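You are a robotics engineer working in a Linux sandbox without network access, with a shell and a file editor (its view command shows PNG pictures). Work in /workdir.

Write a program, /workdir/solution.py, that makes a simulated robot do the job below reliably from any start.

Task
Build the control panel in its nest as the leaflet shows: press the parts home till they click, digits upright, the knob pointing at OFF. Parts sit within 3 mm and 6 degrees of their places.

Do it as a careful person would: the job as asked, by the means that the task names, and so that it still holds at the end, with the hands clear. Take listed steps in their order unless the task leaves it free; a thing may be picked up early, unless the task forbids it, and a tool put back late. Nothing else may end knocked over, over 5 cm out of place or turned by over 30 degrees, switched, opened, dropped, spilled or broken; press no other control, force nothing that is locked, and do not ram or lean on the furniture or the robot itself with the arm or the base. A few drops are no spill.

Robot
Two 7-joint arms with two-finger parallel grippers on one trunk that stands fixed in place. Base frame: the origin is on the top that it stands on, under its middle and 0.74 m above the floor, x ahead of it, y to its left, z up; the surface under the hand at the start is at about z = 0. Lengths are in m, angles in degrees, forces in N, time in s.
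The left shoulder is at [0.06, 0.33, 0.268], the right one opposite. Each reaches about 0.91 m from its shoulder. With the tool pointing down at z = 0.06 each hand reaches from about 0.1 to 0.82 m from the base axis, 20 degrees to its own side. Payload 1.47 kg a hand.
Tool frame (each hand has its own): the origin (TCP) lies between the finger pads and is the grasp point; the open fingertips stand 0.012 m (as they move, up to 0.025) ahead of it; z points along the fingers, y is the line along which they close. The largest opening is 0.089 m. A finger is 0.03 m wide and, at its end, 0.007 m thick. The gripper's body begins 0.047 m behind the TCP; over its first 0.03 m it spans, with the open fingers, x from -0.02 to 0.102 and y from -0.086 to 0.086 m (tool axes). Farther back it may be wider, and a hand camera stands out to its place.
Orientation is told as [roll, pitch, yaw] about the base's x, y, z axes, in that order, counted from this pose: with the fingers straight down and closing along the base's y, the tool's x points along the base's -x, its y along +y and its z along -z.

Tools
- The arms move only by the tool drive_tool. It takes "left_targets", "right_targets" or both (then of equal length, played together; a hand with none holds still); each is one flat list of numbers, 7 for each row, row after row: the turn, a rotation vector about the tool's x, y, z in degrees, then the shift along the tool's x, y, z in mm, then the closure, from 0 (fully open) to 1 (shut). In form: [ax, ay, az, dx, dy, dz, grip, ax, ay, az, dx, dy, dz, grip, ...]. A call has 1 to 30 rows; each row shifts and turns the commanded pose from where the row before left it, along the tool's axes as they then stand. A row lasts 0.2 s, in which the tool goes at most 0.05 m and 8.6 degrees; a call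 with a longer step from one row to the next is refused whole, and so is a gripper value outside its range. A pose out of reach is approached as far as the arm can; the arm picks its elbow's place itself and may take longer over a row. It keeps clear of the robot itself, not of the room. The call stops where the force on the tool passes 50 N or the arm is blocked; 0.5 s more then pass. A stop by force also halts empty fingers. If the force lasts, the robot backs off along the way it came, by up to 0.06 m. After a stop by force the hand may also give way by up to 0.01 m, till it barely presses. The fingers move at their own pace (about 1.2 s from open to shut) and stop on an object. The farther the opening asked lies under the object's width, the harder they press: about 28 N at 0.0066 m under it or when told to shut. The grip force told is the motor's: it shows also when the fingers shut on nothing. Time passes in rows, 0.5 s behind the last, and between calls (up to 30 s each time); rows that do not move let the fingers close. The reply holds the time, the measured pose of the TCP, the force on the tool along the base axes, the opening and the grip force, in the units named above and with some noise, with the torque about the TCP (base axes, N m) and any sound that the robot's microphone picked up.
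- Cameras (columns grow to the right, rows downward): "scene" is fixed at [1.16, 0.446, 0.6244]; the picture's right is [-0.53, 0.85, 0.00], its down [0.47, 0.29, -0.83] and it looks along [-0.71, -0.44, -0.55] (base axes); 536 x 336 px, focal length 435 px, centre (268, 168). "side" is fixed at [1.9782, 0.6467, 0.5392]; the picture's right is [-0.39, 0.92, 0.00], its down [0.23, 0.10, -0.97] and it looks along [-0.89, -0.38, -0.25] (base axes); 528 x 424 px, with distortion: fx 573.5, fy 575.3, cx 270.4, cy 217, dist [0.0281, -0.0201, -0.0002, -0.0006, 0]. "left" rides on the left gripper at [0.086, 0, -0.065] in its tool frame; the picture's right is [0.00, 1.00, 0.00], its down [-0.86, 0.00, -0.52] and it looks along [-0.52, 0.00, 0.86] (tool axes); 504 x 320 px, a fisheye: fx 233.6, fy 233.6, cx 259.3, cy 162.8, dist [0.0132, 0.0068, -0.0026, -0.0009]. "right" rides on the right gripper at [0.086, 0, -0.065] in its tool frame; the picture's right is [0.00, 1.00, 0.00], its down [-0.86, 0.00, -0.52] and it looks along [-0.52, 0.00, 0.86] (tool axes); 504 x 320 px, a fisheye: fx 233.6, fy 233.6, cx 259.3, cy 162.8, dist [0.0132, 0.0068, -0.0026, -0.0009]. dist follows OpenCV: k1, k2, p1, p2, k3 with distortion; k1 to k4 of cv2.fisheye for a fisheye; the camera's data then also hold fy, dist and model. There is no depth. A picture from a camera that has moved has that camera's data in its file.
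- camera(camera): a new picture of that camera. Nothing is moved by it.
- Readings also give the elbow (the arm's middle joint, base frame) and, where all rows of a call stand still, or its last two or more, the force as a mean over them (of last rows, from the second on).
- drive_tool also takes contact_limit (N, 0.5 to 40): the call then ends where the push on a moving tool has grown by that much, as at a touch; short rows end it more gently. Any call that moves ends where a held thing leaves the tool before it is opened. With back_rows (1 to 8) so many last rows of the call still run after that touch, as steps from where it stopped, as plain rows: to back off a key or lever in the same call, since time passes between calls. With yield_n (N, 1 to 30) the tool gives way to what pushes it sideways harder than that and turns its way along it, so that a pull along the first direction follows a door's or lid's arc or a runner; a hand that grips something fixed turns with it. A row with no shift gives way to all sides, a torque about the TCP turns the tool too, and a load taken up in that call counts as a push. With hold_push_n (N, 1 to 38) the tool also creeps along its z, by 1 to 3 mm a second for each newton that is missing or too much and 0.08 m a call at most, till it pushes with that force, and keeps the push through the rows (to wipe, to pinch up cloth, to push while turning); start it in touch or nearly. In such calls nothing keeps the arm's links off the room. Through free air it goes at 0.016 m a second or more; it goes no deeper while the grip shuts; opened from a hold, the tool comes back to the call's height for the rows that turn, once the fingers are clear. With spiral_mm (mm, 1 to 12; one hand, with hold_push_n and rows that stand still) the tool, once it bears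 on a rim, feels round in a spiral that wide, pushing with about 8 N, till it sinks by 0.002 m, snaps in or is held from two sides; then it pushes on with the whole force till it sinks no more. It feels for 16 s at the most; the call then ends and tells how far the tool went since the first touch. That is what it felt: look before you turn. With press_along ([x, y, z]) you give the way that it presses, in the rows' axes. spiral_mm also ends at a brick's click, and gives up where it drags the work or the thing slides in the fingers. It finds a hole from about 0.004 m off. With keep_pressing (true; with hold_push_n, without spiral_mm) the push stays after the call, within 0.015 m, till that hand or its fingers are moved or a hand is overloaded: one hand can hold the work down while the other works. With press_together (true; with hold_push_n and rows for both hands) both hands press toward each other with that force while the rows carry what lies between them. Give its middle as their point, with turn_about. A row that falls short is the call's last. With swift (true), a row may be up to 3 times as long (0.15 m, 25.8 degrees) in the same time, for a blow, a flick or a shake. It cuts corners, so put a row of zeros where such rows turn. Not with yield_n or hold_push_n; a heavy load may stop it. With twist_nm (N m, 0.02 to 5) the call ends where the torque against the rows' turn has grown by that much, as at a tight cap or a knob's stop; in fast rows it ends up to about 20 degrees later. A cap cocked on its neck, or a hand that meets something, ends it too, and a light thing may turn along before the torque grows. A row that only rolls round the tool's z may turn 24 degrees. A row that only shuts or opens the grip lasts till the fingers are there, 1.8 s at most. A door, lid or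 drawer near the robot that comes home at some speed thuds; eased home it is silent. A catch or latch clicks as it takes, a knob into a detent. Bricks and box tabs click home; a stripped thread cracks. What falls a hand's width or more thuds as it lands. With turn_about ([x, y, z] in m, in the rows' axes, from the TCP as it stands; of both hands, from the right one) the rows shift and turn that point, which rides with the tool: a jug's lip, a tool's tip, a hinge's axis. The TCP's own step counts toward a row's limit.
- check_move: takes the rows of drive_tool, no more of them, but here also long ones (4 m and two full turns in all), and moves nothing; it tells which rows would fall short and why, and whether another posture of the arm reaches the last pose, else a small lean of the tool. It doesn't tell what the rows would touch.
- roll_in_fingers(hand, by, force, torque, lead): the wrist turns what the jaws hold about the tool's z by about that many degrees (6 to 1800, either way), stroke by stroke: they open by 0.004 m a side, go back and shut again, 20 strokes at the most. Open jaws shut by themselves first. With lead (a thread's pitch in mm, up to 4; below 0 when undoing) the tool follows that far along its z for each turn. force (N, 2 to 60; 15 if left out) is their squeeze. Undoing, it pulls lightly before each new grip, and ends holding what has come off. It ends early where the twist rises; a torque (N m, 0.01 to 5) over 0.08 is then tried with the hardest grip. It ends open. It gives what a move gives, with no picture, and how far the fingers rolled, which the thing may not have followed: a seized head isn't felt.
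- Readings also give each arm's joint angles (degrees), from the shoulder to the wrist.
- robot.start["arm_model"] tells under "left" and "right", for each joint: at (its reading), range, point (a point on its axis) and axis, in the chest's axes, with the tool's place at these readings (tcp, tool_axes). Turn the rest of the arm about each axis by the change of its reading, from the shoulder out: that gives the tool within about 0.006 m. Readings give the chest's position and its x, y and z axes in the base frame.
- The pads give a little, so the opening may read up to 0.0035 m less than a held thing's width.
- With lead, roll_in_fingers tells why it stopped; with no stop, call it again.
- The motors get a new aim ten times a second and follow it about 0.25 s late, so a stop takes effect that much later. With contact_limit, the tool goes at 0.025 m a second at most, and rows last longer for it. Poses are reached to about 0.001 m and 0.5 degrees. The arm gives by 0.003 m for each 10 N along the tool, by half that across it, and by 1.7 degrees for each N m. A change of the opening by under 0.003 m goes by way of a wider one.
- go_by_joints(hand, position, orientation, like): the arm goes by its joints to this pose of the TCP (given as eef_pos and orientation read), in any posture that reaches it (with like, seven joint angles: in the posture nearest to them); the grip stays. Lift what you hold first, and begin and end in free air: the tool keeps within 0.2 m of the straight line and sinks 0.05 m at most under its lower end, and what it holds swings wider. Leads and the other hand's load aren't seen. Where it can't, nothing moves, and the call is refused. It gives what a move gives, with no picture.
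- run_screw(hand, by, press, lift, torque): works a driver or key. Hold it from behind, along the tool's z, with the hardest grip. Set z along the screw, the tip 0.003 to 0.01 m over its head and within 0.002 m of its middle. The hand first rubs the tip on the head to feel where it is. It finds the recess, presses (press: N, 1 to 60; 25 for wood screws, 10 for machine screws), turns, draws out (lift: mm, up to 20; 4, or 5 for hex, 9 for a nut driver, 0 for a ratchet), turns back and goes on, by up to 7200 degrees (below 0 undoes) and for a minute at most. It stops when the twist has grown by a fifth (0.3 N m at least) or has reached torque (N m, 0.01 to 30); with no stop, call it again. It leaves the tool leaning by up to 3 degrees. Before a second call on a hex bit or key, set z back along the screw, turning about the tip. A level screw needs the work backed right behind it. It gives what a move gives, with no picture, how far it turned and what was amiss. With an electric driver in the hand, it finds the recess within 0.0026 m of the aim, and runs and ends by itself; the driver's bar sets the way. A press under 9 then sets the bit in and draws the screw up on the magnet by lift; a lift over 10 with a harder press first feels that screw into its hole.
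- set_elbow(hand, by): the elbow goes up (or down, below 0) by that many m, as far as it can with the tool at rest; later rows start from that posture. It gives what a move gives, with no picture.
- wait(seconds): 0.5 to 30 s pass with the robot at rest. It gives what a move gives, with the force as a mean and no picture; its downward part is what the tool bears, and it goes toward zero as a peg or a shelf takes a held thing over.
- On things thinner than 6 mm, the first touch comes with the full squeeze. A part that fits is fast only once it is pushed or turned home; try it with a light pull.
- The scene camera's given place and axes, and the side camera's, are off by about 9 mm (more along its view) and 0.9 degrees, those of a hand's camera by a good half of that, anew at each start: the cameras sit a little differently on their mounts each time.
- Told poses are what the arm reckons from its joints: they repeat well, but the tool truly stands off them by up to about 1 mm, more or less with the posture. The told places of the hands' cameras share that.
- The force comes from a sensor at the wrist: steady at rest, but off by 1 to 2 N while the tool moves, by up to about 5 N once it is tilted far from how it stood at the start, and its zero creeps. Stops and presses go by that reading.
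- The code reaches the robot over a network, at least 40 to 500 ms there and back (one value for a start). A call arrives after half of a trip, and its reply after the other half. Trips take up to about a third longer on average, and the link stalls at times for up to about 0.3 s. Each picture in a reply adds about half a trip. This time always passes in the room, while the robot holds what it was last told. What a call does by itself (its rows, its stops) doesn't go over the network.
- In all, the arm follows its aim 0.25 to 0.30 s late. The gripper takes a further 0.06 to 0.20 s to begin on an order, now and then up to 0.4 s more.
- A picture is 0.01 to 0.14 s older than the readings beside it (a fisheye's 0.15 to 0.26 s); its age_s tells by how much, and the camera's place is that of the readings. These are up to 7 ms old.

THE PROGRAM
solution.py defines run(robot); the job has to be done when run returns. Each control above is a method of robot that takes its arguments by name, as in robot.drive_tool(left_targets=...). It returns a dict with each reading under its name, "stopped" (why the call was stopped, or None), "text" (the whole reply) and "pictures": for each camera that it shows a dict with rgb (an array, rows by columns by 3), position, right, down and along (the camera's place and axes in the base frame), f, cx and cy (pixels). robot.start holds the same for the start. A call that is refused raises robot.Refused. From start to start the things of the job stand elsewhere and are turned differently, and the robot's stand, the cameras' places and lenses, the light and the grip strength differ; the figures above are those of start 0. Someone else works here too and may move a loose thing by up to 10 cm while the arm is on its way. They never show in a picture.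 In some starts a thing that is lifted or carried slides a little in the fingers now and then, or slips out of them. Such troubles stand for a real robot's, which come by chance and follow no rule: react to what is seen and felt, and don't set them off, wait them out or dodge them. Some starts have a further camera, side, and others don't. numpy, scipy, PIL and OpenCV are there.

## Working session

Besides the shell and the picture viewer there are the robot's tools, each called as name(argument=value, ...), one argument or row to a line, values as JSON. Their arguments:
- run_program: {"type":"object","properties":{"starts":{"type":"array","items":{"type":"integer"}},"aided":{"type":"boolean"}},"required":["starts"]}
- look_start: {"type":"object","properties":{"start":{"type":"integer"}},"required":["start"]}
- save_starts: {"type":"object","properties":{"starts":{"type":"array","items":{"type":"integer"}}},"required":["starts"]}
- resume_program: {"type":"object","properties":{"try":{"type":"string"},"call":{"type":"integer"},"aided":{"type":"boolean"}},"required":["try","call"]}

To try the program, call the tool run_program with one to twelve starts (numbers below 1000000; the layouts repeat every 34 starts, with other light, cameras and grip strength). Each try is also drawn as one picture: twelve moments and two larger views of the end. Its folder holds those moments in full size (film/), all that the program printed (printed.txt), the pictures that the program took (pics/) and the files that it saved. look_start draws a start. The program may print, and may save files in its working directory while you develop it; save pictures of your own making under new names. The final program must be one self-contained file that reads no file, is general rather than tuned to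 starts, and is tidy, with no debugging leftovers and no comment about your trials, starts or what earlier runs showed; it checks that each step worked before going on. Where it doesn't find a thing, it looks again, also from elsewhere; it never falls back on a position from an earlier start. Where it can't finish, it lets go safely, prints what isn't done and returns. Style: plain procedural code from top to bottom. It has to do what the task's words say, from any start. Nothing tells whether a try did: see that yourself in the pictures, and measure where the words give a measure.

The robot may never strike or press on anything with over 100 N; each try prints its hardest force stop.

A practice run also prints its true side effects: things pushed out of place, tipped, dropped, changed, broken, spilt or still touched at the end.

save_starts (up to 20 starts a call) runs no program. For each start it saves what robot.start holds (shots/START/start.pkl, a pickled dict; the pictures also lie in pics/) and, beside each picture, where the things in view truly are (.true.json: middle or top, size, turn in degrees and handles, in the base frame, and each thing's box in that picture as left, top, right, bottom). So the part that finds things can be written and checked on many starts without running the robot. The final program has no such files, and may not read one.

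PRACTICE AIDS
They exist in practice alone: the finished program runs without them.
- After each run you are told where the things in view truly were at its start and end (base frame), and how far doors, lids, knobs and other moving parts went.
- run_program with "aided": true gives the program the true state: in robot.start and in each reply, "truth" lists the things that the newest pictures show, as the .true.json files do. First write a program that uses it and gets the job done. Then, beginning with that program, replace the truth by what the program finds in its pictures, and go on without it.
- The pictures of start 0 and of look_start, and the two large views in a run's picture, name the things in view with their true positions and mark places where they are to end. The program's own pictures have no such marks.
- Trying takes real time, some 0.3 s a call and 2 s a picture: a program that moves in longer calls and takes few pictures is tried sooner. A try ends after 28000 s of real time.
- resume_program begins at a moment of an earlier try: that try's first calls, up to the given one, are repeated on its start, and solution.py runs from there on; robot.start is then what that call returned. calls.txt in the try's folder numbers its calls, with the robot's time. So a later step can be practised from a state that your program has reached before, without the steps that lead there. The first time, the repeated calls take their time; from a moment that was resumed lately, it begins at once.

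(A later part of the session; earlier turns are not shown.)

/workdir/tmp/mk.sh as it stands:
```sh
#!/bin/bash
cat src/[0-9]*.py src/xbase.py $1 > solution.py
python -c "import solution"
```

```bash
cd /workdir; cat src/60_moves.py src/70_survey.py
```

```text
# ------------------------------------------------------------------ moving

JOINT_STEP = np.array([2.5, 2.5, 3, 3, 5, 5, 9])
VIEW_LEANS = [(0, 0)] + list(product((25, 50), range(0, 360, 45)))


class Hitch(Exception):
    """A step did not work."""


def note(reply):
    job.read.update(reply)
    job.heard += " ".join(line for line in reply["text"].splitlines() if line.startswith("heard"))
    return reply


def told_tool(hand):
    return pose_of(1000 * np.array(job.read[hand + "_eef_pos"]), turn("xyz", job.read[hand + "_orientation"]) @ DOWN)


def tool_pose(hand):
    return pose_of(job.offset[hand]) @ told_tool(hand)


def joints_of(hand):
    return np.array(job.read[hand + "_joint angles"])


def opening_of(hand):
    return 1000 * job.read[hand + "_width"]


def drive(hand, goal, opening=None, pace=25.0, rest=0, **options):
    """Moves the tool in a straight line, about pace mm a row, and then rests for so many rows."""
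    if opening is not None:
        job.closure[hand] = float(np.clip(1 - opening / WIDEST, 0, 1))
    start = tool_pose(hand)
    way = difference(start, goal)
    count = min(int(max(norm(way[:3]) / pace, np.degrees(norm(way[3:])) / 8)) + 1, 30 - rest)
    poses = [nudged(start, way * min(index / count, 1)) for index in range(count + rest + 1)]
    rows = []
    for here, there in zip(poses, poses[1:]):
        step = difference(np.eye(4), inv(here) @ there)
        rows += np.r_[np.degrees(step[3:]), step[:3], job.closure[hand]].round(4).tolist()
    return note(job.robot.drive_tool(**{hand + "_targets": rows}, **options))


def aim(hand, goal):
    """Moves the tool to a pose in free air and corrects what its joints leave over."""
    for _ in range(3):
        if drive(hand, goal, rest=2)["stopped"]:
            raise Hitch(f"the {hand} hand was stopped")
        if norm(difference(tool_pose(hand), goal)[:2]) < 0.3:
            return


def feel_to(hand, goal, pace):
    """Moves the tool gently toward a pose till it is there, bears on something or hears a snap."""
    for _ in range(4):
        before = tool_pose(hand)
        stopped = drive(hand, goal, pace=pace, contact_limit=5)["stopped"]
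        if not stopped or "snap" in job.heard or min(norm(difference(tool_pose(hand), pose)[:3]) for pose in (before, goal)) < 1.5:
            return


def swing(hand, joints):
    """Goes to a posture by the joints, in stages so short that the robot has no cause to choose a way of its own."""
    start = joints_of(hand)
    stride = JOINT_STEP * (6 if arm_room(hand, np.linspace(start, joints, 12)).min() < 30 else 10)
    for stage in np.linspace(start, joints, int((np.abs(joints - start) / stride).max()) + 2)[1:]:
        goal = link_poses(hand, stage)[0, -1]
        angles = Rotation.from_matrix((goal @ DOWN)[:3, :3]).as_euler("xyz", degrees=True)
        try:
            note(job.robot.go_by_joints(hand=hand, position=((goal[:3, 3] - job.offset[hand]) / 1000).tolist(),
                                        orientation=angles.tolist(), like=stage.tolist()))
        except job.robot.Refused:
            drive(hand, goal)
        if job.read["stopped"] or norm(balls_of(hand, joints_of(hand)) - balls_of(hand, stage), axis=-1).max() > 45:
            raise Hitch(f"the {hand} arm did not get where it should")


def hand_room(hand, tool):
    """The least gap round a hand and its load, which also keep above the height of the loose parts."""
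    bodies, load = [gripper_at(tool, opening_of(hand))], job.held[hand]
    if load:
        bodies.append(thing_at(load.name, tool @ load.in_hand))
    return min(min(room_round(body, all_but(load) + [IDLE_ARM[hand], KEEP_OUT]), lowest_of(body) - 40) for body in bodies)


def is_free(hand, a, b, ends):
    """Whether the way between two postures has ample room. Near the ends (posture, room) of a route less will do."""
    joints = np.linspace(a, b, int((np.abs(b - a) / JOINT_STEP).max()) + 2)
    needed = np.min([np.minimum(room - 2 + (np.abs(joints - end) / JOINT_STEP).max(1), AMPLE - 4) for end, room in ends], 0)
    return (np.all(arm_room(hand, joints) > needed)
            and all(hand_room(hand, tool) > need for tool, need in zip(link_poses(hand, joints)[:, -1], needed)))


def route_between(hand, start, goal):
    """Postures that lead freely from start to goal. Where need be, random branches grow from both till they meet."""
    ends = [(end, min(arm_room(hand, end)[0], hand_room(hand, link_poses(hand, end)[0, -1]))) for end in (start, goal)]
    trees, route = ([[start]], [[goal]]), [start, goal] * int(is_free(hand, start, goal, ends))
    for attempt in range(1500):
        if route:
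            break
        own, other = trees[attempt % 2], trees[1 - attempt % 2]
        branch = own[dice.integers(len(own))]
        twig = (branch[-1] + (other[0][0] - branch[-1]) * dice.uniform(0, 0.7, 7) * (1, 0.3, 1, 1, 1, 1, 1)
                + dice.normal((0, -2, 0, 0, 0, 0, 0), 3) * JOINT_STEP)
        if in_range(twig, 5) and is_free(hand, twig, branch[-1], ends):
            own.append(branch + [twig])
            nearest = min(other, key=lambda branch: norm((branch[-1] - twig) / JOINT_STEP))
            if is_free(hand, nearest[-1], twig, ends):
                route = (own[-1] + nearest[::-1])[::-1 if attempt % 2 else 1]
    for index in range(len(route) - 2, 0, -1):
        if is_free(hand, route[index - 1], route[index + 1], ends):
            del route[index]
    return route[1:]


def travel(hand, goal):
    """Takes the arm to a posture, with the other arm parked."""
    if np.any(goal != PARKED[hand]):
        park(OTHER[hand])
    if not (route := route_between(hand, joints_of(hand), goal)):
        raise Hitch(f"the {hand} arm finds no free way")
    for joints in route:
        swing(hand, joints)


def park(hand):
    if np.abs(joints_of(hand) - PARKED[hand]).max() > 15:
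        travel(hand, PARKED[hand])


def look(hand):
    note(job.robot.wait(seconds=0.5))
    job.views.append(view_of(hand, job.robot.camera(camera=hand)["pictures"][hand], told_tool(hand), opening_of(hand)))
    return job.views[-1]


def look_at(point, distance, across=(0, 0, 0), slant=0):
    """Takes a view of a point at about this slant, from a place that is easy to reach and new.

    The picture's width is turned toward the direction across.
    """
    options, earlier = [], np.reshape([eye_of(view)[:3, 3] for view in job.views], (-1, 3))
    for hand, yaw, (lean, bearing), farther in product(SIDE, range(0, 360, 45), VIEW_LEANS, (0, 70)):
        bearing += np.degrees(np.arctan2(*(point - SHOULDER[hand])[1::-1]))
        eye = shift(*point) @ turn("yz", (lean, bearing)) @ shift(z=distance + farther) @ turn("z", yaw) @ DOWN
        cost = (4 * np.sum(unit(point - earlier) @ eye[:3, 2] > 0.92) + abs(lean - slant) / 15 + farther / 25
                + 6 * np.abs(across @ eye[:3, 1:3]).sum() - SIDE[hand] * point[1] / 300 + dice.uniform(0, 0.5))
        options += [(cost + awkwardness(joints) + np.abs(joints - joints_of(hand)).max() / 100, hand, joints, eye[:3, 3])
                    for joints in postures(hand, eye @ turn("x", -8) @ inv(CAMERA))[:2]]
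    costs, eyes = np.array([option[0] for option in options]), np.reshape([option[3] for option in options], (-1, 3))
    for thing in job.things:
        if (gap := gap_to(thing.kind.solids, local(thing.pose, point))) > 0:
            costs += 12 * hidden_by(thing.kind.solids, local(thing.pose, point), local(thing.pose, eyes), min(0.8 * gap, 15))
    for _, hand, joints, _ in (options[index] for index in np.argsort(costs)):
        if arm_room(hand, joints)[0] > AMPLE and hand_room(hand, link_poses(hand, joints)[0, -1]) >= AMPLE:
            travel(hand, joints)
            return look(hand)
    return None


# ------------------------------------------------------------------ taking stock

def look_round():
    """Views the bench from high up between the arms. The elbows are drawn in first, away from the wall."""
    for hand in sorted(SIDE, key=lambda hand: abs(told_tool(hand)[1, 3])):
        swing(hand, np.array([15, -10, 0, 100, 0, 90, joints_of(hand)[6]]))
    for hand, side in SIDE.items():
        for x, y, z, yaw, pitch in ((480, 120, 240, 20, 0), (440, 160, 210, 105, 25), (370, 80, 200, 180, 20),
                                    (360, 80, 200, 270, 0), (460, 60, 210, 280, 25), (460, 60, 230, 200, 0)):
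            travel(hand, postures(hand, shift(x, side * y, z) @ turn("yz", (pitch, side * yaw)) @ DOWN)[0])
            look(hand)


def find_nest():
    """Finds the nest and the other large things, and learns from their edges how the cameras are mounted."""
    for reaches in (np.geomspace(10, 3, 10), np.geomspace(4, 1.5, 5)):
        del job.things[len(STAND):]
        for name in ("board", "nest", "fascia", "housing", "tray"):
            detect([name])
        calibrate(job.views, job.things[len(STAND):], reaches)


def find_leaflet(nest):
    """The leaflet stands behind the nest and leans back. Its foot is the front of a wide pale patch."""
    pale = map_of(job.views, -14)[..., list(COLOURS).index("pale")]
    strip = np.array(list(product(range(-255, 256, 10), range(-15, 16, 6), [0])))
    signs = np.where((np.abs(strip[:, 0]) < 210) & (strip[:, 1] > 0), 1, -1)
    feet = [nest @ shift(x, y) @ turn("z", yaw)
            for x, y, yaw in product(range(-150, 151, 10), range(250, 410, 4), np.arange(-9, 9.1, 1.5))]
    merits = [signs @ pale[cell_at(carry(foot, strip))] for foot in feet]
    return thing_at("leaflet", feet[np.argmax(merits)] @ turn("x", 60))


def take_stock():
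    look_round()
    find_nest()
    if not known("nest"):
        raise Hitch("the nest is not to be seen")
    nest, large = known("nest").pose, job.things[len(STAND):]
    stand_ins = [thing_at("leaflet", nest @ shift(x, 280) @ turn("x", 60)) for x in (-70, 70)]
    job.things += [thing_at("wall and meter", nest)] + stand_ins
    for x, y in ((0, 230), (340, 150), (-340, 150), (340, -190), (-340, -190)):
        look_at(carry(nest, (x, y, 0)), 300)
    job.things = all_but(*stand_ins)
    for thing in loose(["housing", "board", "fascia"]):
        job.things = all_but(thing)
        job.things.append(max(guesses_at(thing.name, thing.pose), key=lambda guess: guess.score))
    calibrate(job.views, loose([thing.name for thing in large]), (3, 2, 2, 1.5, 1.5, 1.5))
    job.things.append(find_leaflet(nest))
    detect(["rack"])
    detect(SMALL_PARTS)
    job.built = [known("nest")]


def drop_views():
    """Keeps of the views only where they showed the bare table."""
    job.bare |= map_of(job.views, -12)[..., 0] > 0.4
    for keeper in [job] + job.things:
        keeper.views = []


def restock():
    """Looks at the racks and at what else the large parts have been hiding."""
    drop_views()
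    for x in (-260, -120, 120, 260):
        look_at(carry(known("nest").pose, (x, 120, 0)), 260)
    job.things = all_but(*loose(["rack"]))
    detect(["rack"])
    detect(SMALL_PARTS, (LIKELY + SURE) / 2)
    LOG("STOCK", stock())


def loose(names):
    return [thing for thing in job.things if thing.name in names and not thing.seated]


def forget(part):
    job.things = all_but(part)
    job.absent[part.name].append(middle_of(part))


def mark_on(part, pose):
    """Where the mark on a part's top lies in the part's frame, were it in this pose, and how plainly it shows."""
    points = part.kind.size * dice.uniform((-0.5, -0.5, 1), (0.5, 0.5, 1), (3000, 3))
    points = points[gap_to(part.kind.solids, points - (0, 0, 5)) < -2.5]
    weights, plainness = np.full(len(points), 1e-9), 0
    for view in part.views:
        facing = max(unit(eye_of(view)[:3, 3] - middle_of(part)) @ pose[:3, 2] - 0.15, 0)
        seen = in_sight(view, carry(pose, points))
        strength = sample(view.rgb, project(view, carry(pose, points))) @ TINTS[part.name]
        glow = seen * np.maximum(strength - np.median(strength), 0)
        weights += facing * glow ** 2
        plainness += facing * seen.mean() * min(glow.max() / 12 - 1, 1)
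    return weights @ points / weights.sum(), plainness


def read_mark(part):
    """Settles by its mark which way up and which way round a part is."""
    turned = part.pose @ shift(z=part.kind.size[2]) @ turn("x", 180)
    part.pose = max(part.pose, turned, key=lambda pose: mark_on(part, pose)[1])
    x, y, _ = mark_on(part, part.pose)[0]
    part.pose = part.pose @ turn("z", np.degrees(np.arctan2(-x, y)))


def read_digits(display):
    """Settles which way round the display is: it has a digit at its left end and a blank above the unit at its right."""
    digit = np.array(list(product(range(-17, -9), range(-5, 2), [20])))
    display.pose = max(display.pose, display.pose @ turn("z", 180), key=lambda pose: sum(
        sample(view.rgb, project(view, carry(pose, digit))).mean() for view in display.views))


def is_gone(thing, neighbour):
    """Whether the views show a thing's place well, and it isn't there."""
    others = all_but(thing) + [neighbour]
    views = [view for view in job.views if in_sight(view, carry(thing.pose, thing.kind.skin), others).mean() > 0.7]
    return views and agreement(thing.kind, thing.pose[None], views, others)[0] < 0.2


def look_closely(supposed):
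    """Takes a part off the list and two close views of its place. Returns the part as they show it, or None."""
    place, large = middle_of(supposed), supposed.kind.large
    for _ in range(2):
        look_at(place, 210 if large else 170, supposed.pose[:3, 0] * large)
    job.things = all_but(supposed)
    for thing in loose(PARTS):
        if gap_between(supposed, thing, 120) < 120 and is_gone(thing, supposed):
            forget(thing)
            LOG("  gone", thing.name, pp(thing.pose), err(thing, thing.pose))
    spot = supposed.pose if large else shift(*place[:2], deck_heights()[cell_at(place)] * (lowest_of(supposed) > 2))
    part = max(guesses_at(supposed.name, spot), key=lambda guess: guess.merit)
    if part.merit > (0.55 if large else 1.0):
        return part
    LOG("  merit", round(part.merit, 2), pp(part.pose), err(part, part.pose))
    forget(supposed)
    return None


def search(name):
    """Looks over the bench, beginning where the part was seen last. Ever fainter hints get a close look."""
    nest, large = known("nest").pose, KINDS[name].large
    first = ([nest[:3, 3]] + job.absent[name])[-1] * (1, 1, 0)
    places = [first, first] + list(carry(nest, list(product(range(-450, 451, 180), (-300, -120, 50, 220), [0]))))
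    drop_views()
    for count, place in enumerate(sorted(places, key=lambda place: norm(place - first))):
        look_at(place, 240)
        least = LIKELY if large else np.interp(count, (3, 14, len(places) - 1), (SURE, 1.8, LIKELY))
        for on_decks in [False] * (count > 0) + [True] * (count % 3 == 1 and not large):
            for hint in detect([name], least, on_decks):
                LOG("  hint", count, pp(hint.pose), round(hint.merit, 2), on_decks, err(hint, hint.pose))
                if part := look_closely(hint):
                    job.things.append(part)
            if not missing(name):
                return


def examine(supposed):
    """Makes sure where and how a part lies. Returns the part as it is now seen."""
    name, large = supposed.name, supposed.kind.large
    drop_views()
    if not (part := look_closely(supposed)):
        detect([name], LIKELY if large else SURE)
        raise Hitch(f"the {name} is not where it was")
    if not large and settle_pose(part) < 0.05:
        for _ in range(2):
            look_at(middle_of(part), 170, slant=50)
        part.views = best_views(part)
        settle_pose(part)
    job.things.append(part)
    detect(SMALL_PARTS, SURE)
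    if norm((middle_of(part) - middle_of(supposed))[:2]) > 14:
        raise Hitch(f"the {name} has been moved")
    if name in TINTS:
        read_mark(part)
    if name == "display":
        read_digits(part)
    return part
```

```bash
cd /workdir; cat src/75_grips.py src/80_handling.py src/xbase.py
```

```text
# ------------------------------------------------------------------ planning how to hold a part

HOVER = 65.0
UP = np.array([0.0, 0.0, 1.0])
# How a part is held while it is put in: the tool's turn (0 closes along y), the fingertips' place, the width there.
FITTING_GRIPS = {
    "housing": (0, (0, 0, 12), 58), "board": (90, (-17.5, 6, 8), 22), "buzzer": (90, (0, -4, 9), 14),
    "relay": (90, (0, -4, 12), 16), "display": (90, (0, -4, 11), 44), "ring": (90, (0, 0, 15), 42),
    "fascia": (0, (0, 0, 7), 58), "grey button": (0, (0, 0, 10), 14), "green button": (0, (0, 0, 10), 15),
    "red button": (0, (0, 0, 10), 14), "window": (90, (0, 2, 5.5), 50), "knob": (0, (0, 0, 8), 35)}
HANDLES = {"board": box(-17.5, 8, 22, 20, 3, 20.5)}
PAD = np.array(list(product(range(-15, 16), [0], range(-15, 1))))


def grip_at(tips, width, cost, **more):
    """A grip is the tool's pose in the part's frame."""
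    return SimpleNamespace(tool=tips @ shift(z=-finger_tip(width)), width=width, cost=cost, **more)


def bite_of(kind, tips, width):
    """How far inside their rims the pads touch a part."""
    touch = np.all([gap_to(kind.solids, carry(tips, PAD + (0, y, 0))) < 0.05 for y in (-width / 2, width / 2)], 0)
    return (np.minimum(15 - np.abs(PAD[:, 0]), -PAD[:, 2]) * touch).max()


@lru_cache
def fitting_grips(name):
    """The grips for putting a part in: either way round, and a little to the side."""
    yaw, place, width = FITTING_GRIPS[name]
    grips = []
    for aside, more in product((0, -1, 1, -2, 2), range(0, 360, 30 if name == "knob" else 180)):
        tips = pose_of(place) @ turn("z", yaw + more) @ shift(aside * (12 if width == 58 else 4.5)) @ DOWN
        if bite_of(KINDS[name], tips, width) >= 4:
            grips.append(grip_at(tips, width, abs(aside)))
    return grips


def moving_grips(part):
    """Grips for laying a part elsewhere, each with the pose it is laid in. A tipped part is turned toward upright."""
    kind, axis, tipped = part.kind, np.abs(part.pose[2, :3]).argmax(), round(tilt_of(part.pose) / 90)
    _, centre, half = HANDLES.get(part.name, (False, kind.middle, kind.size / 2))
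    up, side = np.eye(3)[axis] * np.sign(part.pose[2, axis]), np.eye(3)[axis - 1]
    foot = pose_of(centre - half[axis] * up, np.c_[np.cross(side, up), side, up])
    spins = [foot @ turn("z", spin) @ inv(foot) for spin in range(0, 90, 15 if kind.solids[0][0] and axis == 2 else 90)]
    grips = []
    offsets = range(-60, 61, 20) if half[0] > 100 else range(-12, 13, 2) if tipped else (-10, -8, -4, 0, 4, 8, 10)
    for yaw, tilt, offset, height in product(range(0, 360, 90), range(-60, 61, 15), offsets, (1.3, 3, 6, 10)):
        width, leaning = 2 * half[axis - 1 - yaw // 90 % 2], turn("yz", (tilt, yaw))
        rise = height + 15 * abs(leaning[2, 0]) - offset * leaning[2, 0]
        tips = foot @ shift(z=rise) @ leaning @ shift(offset) @ DOWN
        if width > 70 or (bite := bite_of(kind, tips, width)) < 3 + bool(tipped):
            continue
        for flip in ((0,), (0, 90, -90), (0, 60, -60, 75, -75))[tipped]:
            laid = turn("y", tilt + flip) @ DOWN @ inv(tips)
            under = lowest_of(thing_at(part.name, laid))
            drop = max(under + 1 + 15 * abs(np.sin(np.radians(tilt + flip))), 0) * bool(flip)
            if abs(tilt + flip) <= 60 and drop < 9 and (abs(flip) < 90 or tilt_of(laid) < 1 and drop < 2):
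                laid = shift(*-carry(laid, kind.middle)[:2], drop - under) @ laid
                cost = abs(tilt) / 15 + abs(offset) / 8 + 20 / bite + 5 * (bite < 4) + 2 / height + drop / 2 + 30 * (tipped and not flip)
                grips += [grip_at(spin @ tips, width, cost, laid=laid @ inv(spin)) for spin in spins]
    return grips


def access(hand, part, pose, grip):
    """How a hand comes at a part in this pose with this grip and what that costs, or None if it can't."""
    tool, others = pose @ grip.tool, all_but(part) + [IDLE_ARM[hand], KEEP_OUT]
    headroom = gap_to(KEEP_OUT.kind.solids, tool[:3, 3]) > 50
    way = unit(headroom * (UP - tool[2, 1] * tool[:3, 1]) - 0.5 * tool[:3, 2])
    path = [shift(*distance * way) @ tool for distance in (0, 10, 28, HOVER)]
    failures = sum(1 + (failed[:3, 0] @ tool[:3, 0] > 0.9) for failed in job.failed[hand]
                   if norm(difference(tool, failed)[:3]) < 15 and failed[:3, 2] @ tool[:3, 2] > 0.98)
    if failures > 3 or not len(low := postures(hand, tool)[:6]) or lowest_of(gripper_at(tool, grip.width)) < 0.8:
        return None
    tight = min(room_round(gripper_at(step, grip.width), others, 8) for step in path[:2])
    if tight < 0.8 or not len(high := postures(hand, path[-1])):
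        return None
    high = high[np.abs(high - low[:, None]).max(2).argmin(1)]
    rooms = np.minimum(arm_room(hand, low), arm_room(hand, high))
    costs = np.maximum(awkwardness(low), awkwardness(high)) / 2 + np.maximum(25 - rooms, 0) / 5
    costs[(rooms < 5) | (np.abs(high - low).max(1) > 40)] = np.inf
    if costs.min() == np.inf:
        return None
    room, opening = -np.inf, WIDEST
    others += [thing_at(part.name, pose)] * int(part.kind.large)
    for play in (8, 5, 3, 1.5):
        if room < play:
            gap = min(room_round(gripper_at(step, grip.width + 2 * play), others, play) for step in path)
            room, opening = max((room, opening), (min(gap, tight), grip.width + 2 * play))
    if room < 0.8:
        return None
    return SimpleNamespace(hand=hand, grip=grip, pose=pose, way=way, opening=opening, joints=high[costs.argmin()],
                           cost=costs.min() + 6 / room - 0.75 + 4 * failures)


def cheapest_first(part, options):
    """Yields the accesses for options (cost, hand, pose, grip) by their whole cost, working out as few as it can."""
    queue = sorted((option[0], index, None) for index, option in enumerate(options))
    while queue:
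        cost, index, found = heappop(queue)
        _, hand, pose, grip = options[index]
        if found:
            yield found
        elif found := access(hand, part, pose, grip):
            heappush(queue, (cost + found.cost, index, found))


def plan_to_fit(part, seat):
    """The accesses for taking a part and for putting it straight into its seat, or None."""
    puts = [access(hand, part, seat, grip) for hand in SIDE for grip in fitting_grips(part.name) if not is_tipped(part.pose)]
    options = [(put.cost + put.grip.cost, put.hand, part.pose @ turn("z", spin), put.grip)
               for put in puts if put for spin in range(0, 360, part.kind.period or 15)]
    take = next(cheapest_first(part, options), None)
    return take and (take, access(take.hand, part, seat, take.grip))


def free_spots(part, hand):
    """Costs and poses of bare places near a part and in easy reach, for a small part of both hands."""
    taken = np.any([cells_under(thing) for thing in all_but(part)] + [~job.bare, BENCH[..., 0] < 60], 0)
    room = CELL * cv2.distanceTransform(np.uint8(~taken), cv2.DIST_L2, 5) - part.kind.size[1] / 2
    away = norm(BENCH - part.pose[:2, 3], axis=-1)
    effort = away / 300 + 8 * (away < 40) * (not part.kind.large)
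    for each in [hand] if part.kind.large else SIDE:
        effort += np.maximum(np.abs(norm(BENCH - SHOULDER[each][:2], axis=-1) - 460) - 130, 0) / 25
    spots, span = [], int(part.kind.size[0] / 2 / CELL)
    for yaw in range(0, 180, 15 if part.kind.large else 30):
        end = np.int32((span - part.kind.size[1] / 3 / CELL) * turn("z", yaw)[1::-1, 0])
        line = cv2.line(np.zeros((2 * span + 1,) * 2, np.uint8), span - end, span + end, 1)
        cost = effort + 100 / np.clip(cv2.erode(room, line), 1, 100)
        for _ in range(8 if part.kind.large else 12):
            cell = np.unravel_index(cost.argmin(), cost.shape)
            spots += [(cost[cell] + dice.uniform(), shift(*BENCH[cell]) @ turn("z", yaw + more)) for more in (0, 180)]
            cost[norm(BENCH - BENCH[cell], axis=-1) < 50] = np.inf
    return spots


def heading_of(pose):
    """Where a part's x axis points or, if it is tipped, its foot."""
    return yaw_of(pose @ turn("y", 90 * is_tipped(pose)))


def unhandiness(part, pose):
    """What it costs if not both hands could take a part from this pose to put it in or, if tipped, to stand it up."""
    grip = fitting_grips(part.name)[0]
    if is_tipped(pose):
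        leaning = shift(*carry(pose, part.kind.middle)[:2], 15) @ turn("zyz", (180, -60, heading_of(pose))) @ DOWN
        grip = grip_at(inv(pose) @ leaning, grip.width, 0)
    return (25, 4, 0)[sum(access(hand, part, pose, grip) is not None for hand in SIDE)]


def plan_to_move(part):
    """The accesses for taking a part and for laying it on a free spot, or None."""
    spots = {hand: free_spots(part, hand) for hand in SIDE}
    options = [(grip.cost, hand, part.pose, grip) for grip in moving_grips(part) for hand in SIDE]
    for take in islice(cheapest_first(part, options), 12):
        laid = turn("z", -heading_of(take.grip.laid)) @ take.grip.laid
        puts = [(cost + unhandiness(part, spot @ laid), take.hand, spot @ laid, take.grip)
                for cost, spot in spots[take.hand] if room_round(thing_at(part.name, spot @ laid), all_but(part)) > 8]
        if put := next(cheapest_first(part, puts), None):
            return take, put
    return None


# ------------------------------------------------------------------ handling a part

def above(tool, access, distance):
    return shift(*distance * access.way) @ tool


def let_go(access):
    """Opens the fingers and draws the hand back."""
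    hand = access.hand
    drive(hand, tool_pose(hand), access.opening, rest=2)
    if part := job.held[hand]:
        part.pose, job.held[hand] = tool_pose(hand) @ part.in_hand, None
    drive(hand, above(tool_pose(hand), access, HOVER), pace=12)


def pick_up(part, take):
    hand, width, others = take.hand, take.grip.width, all_but(part)
    travel(hand, take.joints)
    drive(hand, tool_pose(hand), take.opening, rest=2)
    view, pose, slack = look(hand), take.pose, (5, 5, 0.001, 0.001, 0.001, 1)
    if part.kind.large:
        pose, slack = fitted(part.kind, pose, part.views + [view], others, FREE), (5, 5, 0.5, 0.5, 0.5, 2)
    pose = fitted(part.kind, pose, [view], others, slack)
    LOG("  hover", dd(take.pose, pose), agreement(part.kind, pose[None], [view], others), err(part, pose))
    if agreement(part.kind, pose[None], [view], others)[0] < (0.72 if part.kind.large else 0.55) * part.score:
        raise Hitch(f"the {part.name} is no longer where it was")
    goal, job.heard = pose @ take.grip.tool, ""
    aim(hand, above(goal, take, 28))
    feel_to(hand, goal, 5)
    if norm(difference(tool_pose(hand), goal)[:3]) < 2.5:
        drive(hand, tool_pose(hand), width - 8, rest=3)
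    LOG("  grip", dd(goal, tool_pose(hand)), round(opening_of(hand) - width, 1))
    if abs(opening_of(hand) - width) > 1.5:
        job.failed[hand].append(goal)
        if opening_of(hand) < width - 6.5:
            forget(part)
        let_go(take)
        raise Hitch(f"the fingers did not close on the {part.name}")
    part.in_hand, job.held[hand] = inv(tool_pose(hand)) @ pose, part
    part.in_hand[1, 3] = inv(take.grip.tool)[1, 3]
    drive(hand, above(tool_pose(hand), take, HOVER), pace=10)


def check_grip(part, access):
    hand = access.hand
    if opening_of(hand) < access.grip.width - 4:
        part.pose, job.held[hand], job.views = tool_pose(hand) @ part.in_hand, None, []
        forget(part)
        drive(hand, shift(z=20) @ tool_pose(hand), rest=8)
        raise Hitch(f"the {part.name} slipped out of the fingers")


def bring_over(part, put):
    """Carries a part to above its goal and looks how it now sits in the fingers."""
    check_grip(part, put)
    travel(put.hand, put.joints)
    view, tool = look(put.hand), tool_pose(put.hand)
    check_grip(part, put)
    pose = fitted(part.kind, tool @ part.in_hand, [view], (), (1, 1, 0.3, 0.2, 2, 3), tool)
    if part.name == "knob":
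        pose = along_stroke(pose, view)
    LOG("  in hand", dd(part.in_hand, inv(tool) @ pose), agreement(part.kind, pose[None], [view], ()), err(part, pose))
    part.pose, part.in_hand = pose, inv(tool) @ pose
    return view


def lay_down(part, put):
    bring_over(part, put)
    goal, job.heard = put.pose @ inv(part.in_hand), ""
    drive(put.hand, above(goal, put, 25))
    feel_to(put.hand, shift(z=-0.5) @ goal, 2)
    check_grip(part, put)
    LOG("  laid", dd(goal, tool_pose(put.hand)), job.read[put.hand + "_wrist_force"])
    if tool_pose(put.hand)[2, 3] > goal[2, 3] + 10:
        job.failed[put.hand].append(goal)
        drive(put.hand, above(goal, put, HOVER), pace=10)
        raise Hitch(f"the {part.name} can't be laid down there")
    let_go(put)


def seat_pose(seat):
    """A seat's pose, reckoned from the topmost large part that is in place."""
    base = job.built[-1]
    return base.pose @ inv(dict(SEATS).get(base.name, np.eye(4))) @ seat


def press_home(part, put, seat, spiral):
    """Lowers a part into its seat and presses it. Tells whether it clicked or, if it has no catch, went down fully."""
    hand, base = put.hand, job.built[-1]
    view = bring_over(part, put)
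    before = base.pose
    base.pose = fitted(base.kind, base.pose, [view], all_but(base), (5, 5, 0.1, 0.05, 0.05, 2))
    goal, job.heard = seat_pose(seat) @ inv(part.in_hand), ""
    aim(hand, shift(z=30) @ goal)
    feel_to(hand, shift(z=-3) @ goal, 3)
    LOG("  base", dd(before, base.pose)[[0, 1, 5]], "touch", dd(goal, tool_pose(hand))[:3], job.read[hand + "_wrist_force"], job.heard)
    for push in (12, 20):
        if "snap" in job.heard:
            break
        check_grip(part, put)
        high = tool_pose(hand)[2, 3] > goal[2, 3] + 1.3
        drive(hand, tool_pose(hand), rest=6, hold_push_n=push, **({"spiral_mm": spiral} if high else {}))
        LOG("  press", high, dd(goal, tool_pose(hand))[:3], job.read[hand + "_wrist_force"], job.heard, (job.read["stopped"] or "")[30:70])
        if part.name in SILENT and tool_pose(hand)[2, 3] < goal[2, 3] + 1.3:
            return True
    return "snap" in job.heard


def put_in(part, put, seat):
    """Presses a part home, lets go of it and looks whether it sits in its place."""
    for spiral in (3, 5):
        if press_home(part, put, seat, spiral):
            break
        drive(put.hand, above(tool_pose(put.hand), put, HOVER), pace=10)
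    else:
        job.failed[put.hand].append(put.pose @ put.grip.tool)
        raise Hitch(f"the {part.name} won't go home")
    let_go(put)
    view = look(put.hand)
    part.pose = fitted(part.kind, seat_pose(seat), [view], all_but(part))
    LOG("  seated", dd(seat_pose(seat), part.pose)[[0, 1, 5]], agreement(part.kind, part.pose[None], [view], all_but(part)), job.heard, err(part, part.pose))
    if agreement(part.kind, part.pose[None], [view], all_but(part))[0] < 0.3:
        forget(part)
        raise Hitch(f"the {part.name} does not show in its place")
    if part.name == "knob" and abs(yaw_of(inv(seat_pose(seat)) @ along_stroke(part.pose, view))) > 6:
        print("The knob is on, but it does not point at OFF.")
    if part.name == "knob": print("KNOB", round(yaw_of(inv(seat_pose(seat)) @ along_stroke(part.pose, view)), 1))  # LOG(
    part.seated = True
    if part.kind.large:
        job.built.append(part)


def transfer(part, take, put, seat=None):
    """Takes a part to its seat, or else to a free spot. If that fails, it is laid back, or else set down right there."""
    try:
        pick_up(part, take)
        if seat is None:
            lay_down(part, put)
        else:
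            put_in(part, put, seat)
    finally:
        if job.held[take.hand]:
            with suppress(Hitch, job.robot.Refused):
                lay_down(part, take)
        if job.held[take.hand]:
            job.heard = ""
            feel_to(take.hand, shift(z=20 - tool_pose(take.hand)[2, 3]) @ tool_pose(take.hand), 10)
            let_go(take)


def in_the_way(part, goal):
    """The loose parts that lie on a part or on its seat."""
    lifted = thing_at(part.name, shift(z=12) @ part.pose)
    return [other for other in loose(PARTS) if other is not part and (
        gap_between(other, goal) < 8 or gap_between(other, lifted) < -1 and middle_of(other)[2] > middle_of(part)[2])]


def fit(name, seat):
    """Does one step of the leaflet. Where the part can't go straight in, it or a neighbour is first laid elsewhere."""
    neighbours, vain_searches = [], 0
    for attempt in range(24):
        if attempt % 8 == 0:
            job.failed = {hand: [] for hand in SIDE}
        try:
            if missing(name) and vain_searches < (1 if loose([name]) else 3):
                search(name)
                vain_searches += missing(name) > 0
            if not loose([name]):
                raise Hitch(f"no {name} is to be seen")
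            goal = thing_at(name, seat_pose(seat))
            part = max(loose([name]), key=lambda part: room_round(part, all_but(part)) - tilt_of(part.pose) + dice.uniform(0, 5))
            blockers, neighbours = neighbours or in_the_way(part, goal), []
            part = examine(dice.choice(blockers) if blockers else part)
            LOG(part.name.upper(), pp(part.pose), round(part.score, 2), round(part.merit, 2), round(job.read["time"]), err(part, part.pose))
            if not blockers and (plan := plan_to_fit(part, goal.pose)):
                transfer(part, *plan, seat)
                return
            if not (plan := plan_to_move(part)):
                neighbours = [other for other in loose(PARTS) if other is not part and gap_between(part, other, 45) < 45]
                raise Hitch(f"the hands can't get at the {part.name}")
            LOG("MOVE", part.name, plan[0].hand, pp(plan[0].pose @ plan[0].grip.tool), "->", pp(plan[1].pose @ plan[1].grip.tool))
            transfer(part, *plan)
        except (Hitch, job.robot.Refused) as hitch:
            LOG("HITCH", hitch)
            print(f"Trying again: {hitch}.")
    raise Hitch(f"the {name} could not be put in")


def begin(robot):
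    pictures = robot.start["pictures"]
    job.robot, job.read, job.heard = robot, dict(robot.start), ""
    job.things, job.views = [thing_at(*each) for each in STAND], []
    job.absent = {name: [] for name in KINDS}
    job.held, job.closure = dict.fromkeys(SIDE), dict.fromkeys(SIDE, 0.0)
    job.bare = np.zeros(BENCH.shape[:2], bool)
    job.offset = {hand: np.zeros(3) for hand in SIDE}
    job.mount = {hand: inv(told_tool(hand)) @ told_pose(pictures[hand]) for hand in SIDE}
    job.table = {hand: table_tone(pictures[hand]) for hand in SIDE}


def run(robot):
    begin(robot)
    to_do = list(SEATS)
    try:
        take_stock()
        LOG("STOCK", stock())
        while to_do:
            fit(*to_do[0])
            if to_do.pop(0)[0] in PERCHED:
                with suppress(Hitch, robot.Refused):
                    restock()
        print("The panel is built.")
    except (Hitch, robot.Refused) as hitch:
        print(f"Stopped: {hitch}. Not put in: {', '.join(name for name, _ in to_do)}.")
    for hand in SIDE:
        with suppress(Hitch, robot.Refused):
            park(hand)


import pickle,time,os,traceback
np.set_printoptions(suppress=True,linewidth=200,precision=2)
PICS=[]; SPENT={}
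def pp(T): return f"{T[:3,3].round(1)} yaw {yaw_of(T):.1f} tilt {tilt_of(T):.1f}"
def dd(a,b): d=difference(a,b); return np.r_[d[:3],np.degrees(d[3:])].round(1)
HITCHES=[]; MAXH=12; LOGF=[]
NAMES={'panel housing':'housing','circuit board':'board','light ring':'ring','relay':'relay','display module':'display','buzzer':'buzzer','fascia':'fascia','red power button':'red button','grey option button':'grey button','green start button':'green button','display window':'window','program knob':'knob'}
def err(part,pose):
    m=carry(pose,part.kind.middle); T=[t for t in job.robot.truth or [] if NAMES.get(t['name'])==part.name]
    if not T: return ''
    t=min(T,key=lambda t:norm(1000*np.array(t['centre'])-m))
    return f"| true {(1000*np.array(t['centre'])-m).round(1)} tilt {t['tilt']}/{tilt_of(pose):.0f}"+(f" yaw {wrapped(t['yaw']-yaw_of(pose),180):.0f}" if part.kind.period else '')
def stock(): return ' '.join(f"{t.name[:5]}{middle_of(t)[:2].round().astype(int)}{tilt_of(t.pose):.0f}:{getattr(t,'merit',t.score):.2f}" for t in loose(PARTS+['rack','tray']))+' missing '+str([n for n in set(PARTS) if missing(n)])
def LOG(*a):
    if not LOGF: LOGF.append(open('log.txt','w'))
    if a[0]=='HITCH': HITCHES.append(str(a[1]))
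    print(f"{job.robot.n}/{len(PICS)}",' '.join(str(x) for x in a).replace('   ',' ').replace('  ',' ').replace('[ ','['),flush=True,file=LOGF[0])
    if len(HITCHES)>MAXH: raise SystemError('too many')
def state(): return pickle.dumps(dict(mount=job.mount,offset=job.offset,things=[{k:v for k,v in vars(t).items() if k not in('kind','views')} for t in job.things],held={h:t and t.name for h,t in job.held.items()}))
_look=look
def look(c):
    v=_look(c); p=dict(v.lens); p['tag']=''; p['cam']=c; p['truth']=job.robot.truth; p['state']=state(); p['n']=job.robot.n
    p['S']={k:x for k,x in job.read.items() if k!='pictures'}; v.index=len(PICS)
    PICS.append(0)
    with open('pics.pkl','ab') as f: pickle.dump([p],f)
    return v
class Spy:
    def __init__(s,r): s.r=r; s.truth=None; s.n=0; s.start=r.start; s.Refused=r.Refused; s.log=open('trace.txt','w')
    def call(s,n,k):
        try: return getattr(s.r,n)(**k)
        except s.Refused as e: print(s.n,'REFUSED',n,e,np.round(k.get('like',0)),file=s.log,flush=True); raise
    def __getattr__(s,n):
        def f(**k):
            s.n+=1; t0=wall(); x=s.call(n,k); T=SPENT.setdefault(n,[0,0]); T[0]+=1; T[1]+=wall()-t0
            if 'leant' in x['text']: _print('LEANT',s.n,[l for l in x['text'].split('\n') if 'leant' in l])
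            if n=='go_by_joints' and (o:=norm(balls_of(k['hand'],np.array(x[k['hand']+'_joint angles']))-balls_of(k['hand'],np.array(k['like'])),axis=-1).max())>25: _print(s.n,'OFF',round(o),np.round(k['like']),file=s.log)
            if n=='camera': s.truth=x.get('truth')
            else:
                h=k.get('hand') or ('left' if 'left_targets' in k else 'right')
                if n!='wait': print(s.n,n[:5],h[0],{a:b for a,b in k.items() if np.isscalar(b) and a!='hand'},np.round(1000*np.array(x[h+'_eef_pos']),1),x[h+'_orientation'],'w',round(1000*x[h+'_width'],1),'F',x[h+'_wrist_force'],np.round(x[h+'_joint angles']).astype(int),x['stopped'] or '',[l for l in x['text'].split('\n') if not l.startswith(('left','right','time','chest','stopped'))] or '',file=s.log,flush=True)
            return x
        return f
def dump():
    pickle.dump({k:(v if k!='pictures' else {h:v[h] for h in SIDE}) for k,v in job.robot.start.items()},open('start.pkl','wb'))
_run=run
_print=print
def print(*a,**k):
    if not str(a[0]).startswith('Trying'): _print(*a,**k)
def run(robot):
    job.robot=robot; dump()
    try: _run(Spy(robot))
    except Exception as e: traceback.print_exc(file=open('error.txt','w')); print('ERROR',repr(e)[:100])
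    print('MB',__import__('resource').getrusage(0).ru_maxrss//1024,'seated',sum(t.seated for t in job.things),'hitches',len(HITCHES),'cpu',round(time.process_time()))
```

```bash
cd /workdir; tmp/mk.sh; df -h . | tail -1; free -m
```

```text
/dev/vda        252G  6.2G   75G   8% /
               total        used        free      shared  buff/cache   available
Mem:            3984         398        3365          13         461        3586
Swap:              0           0           0
```

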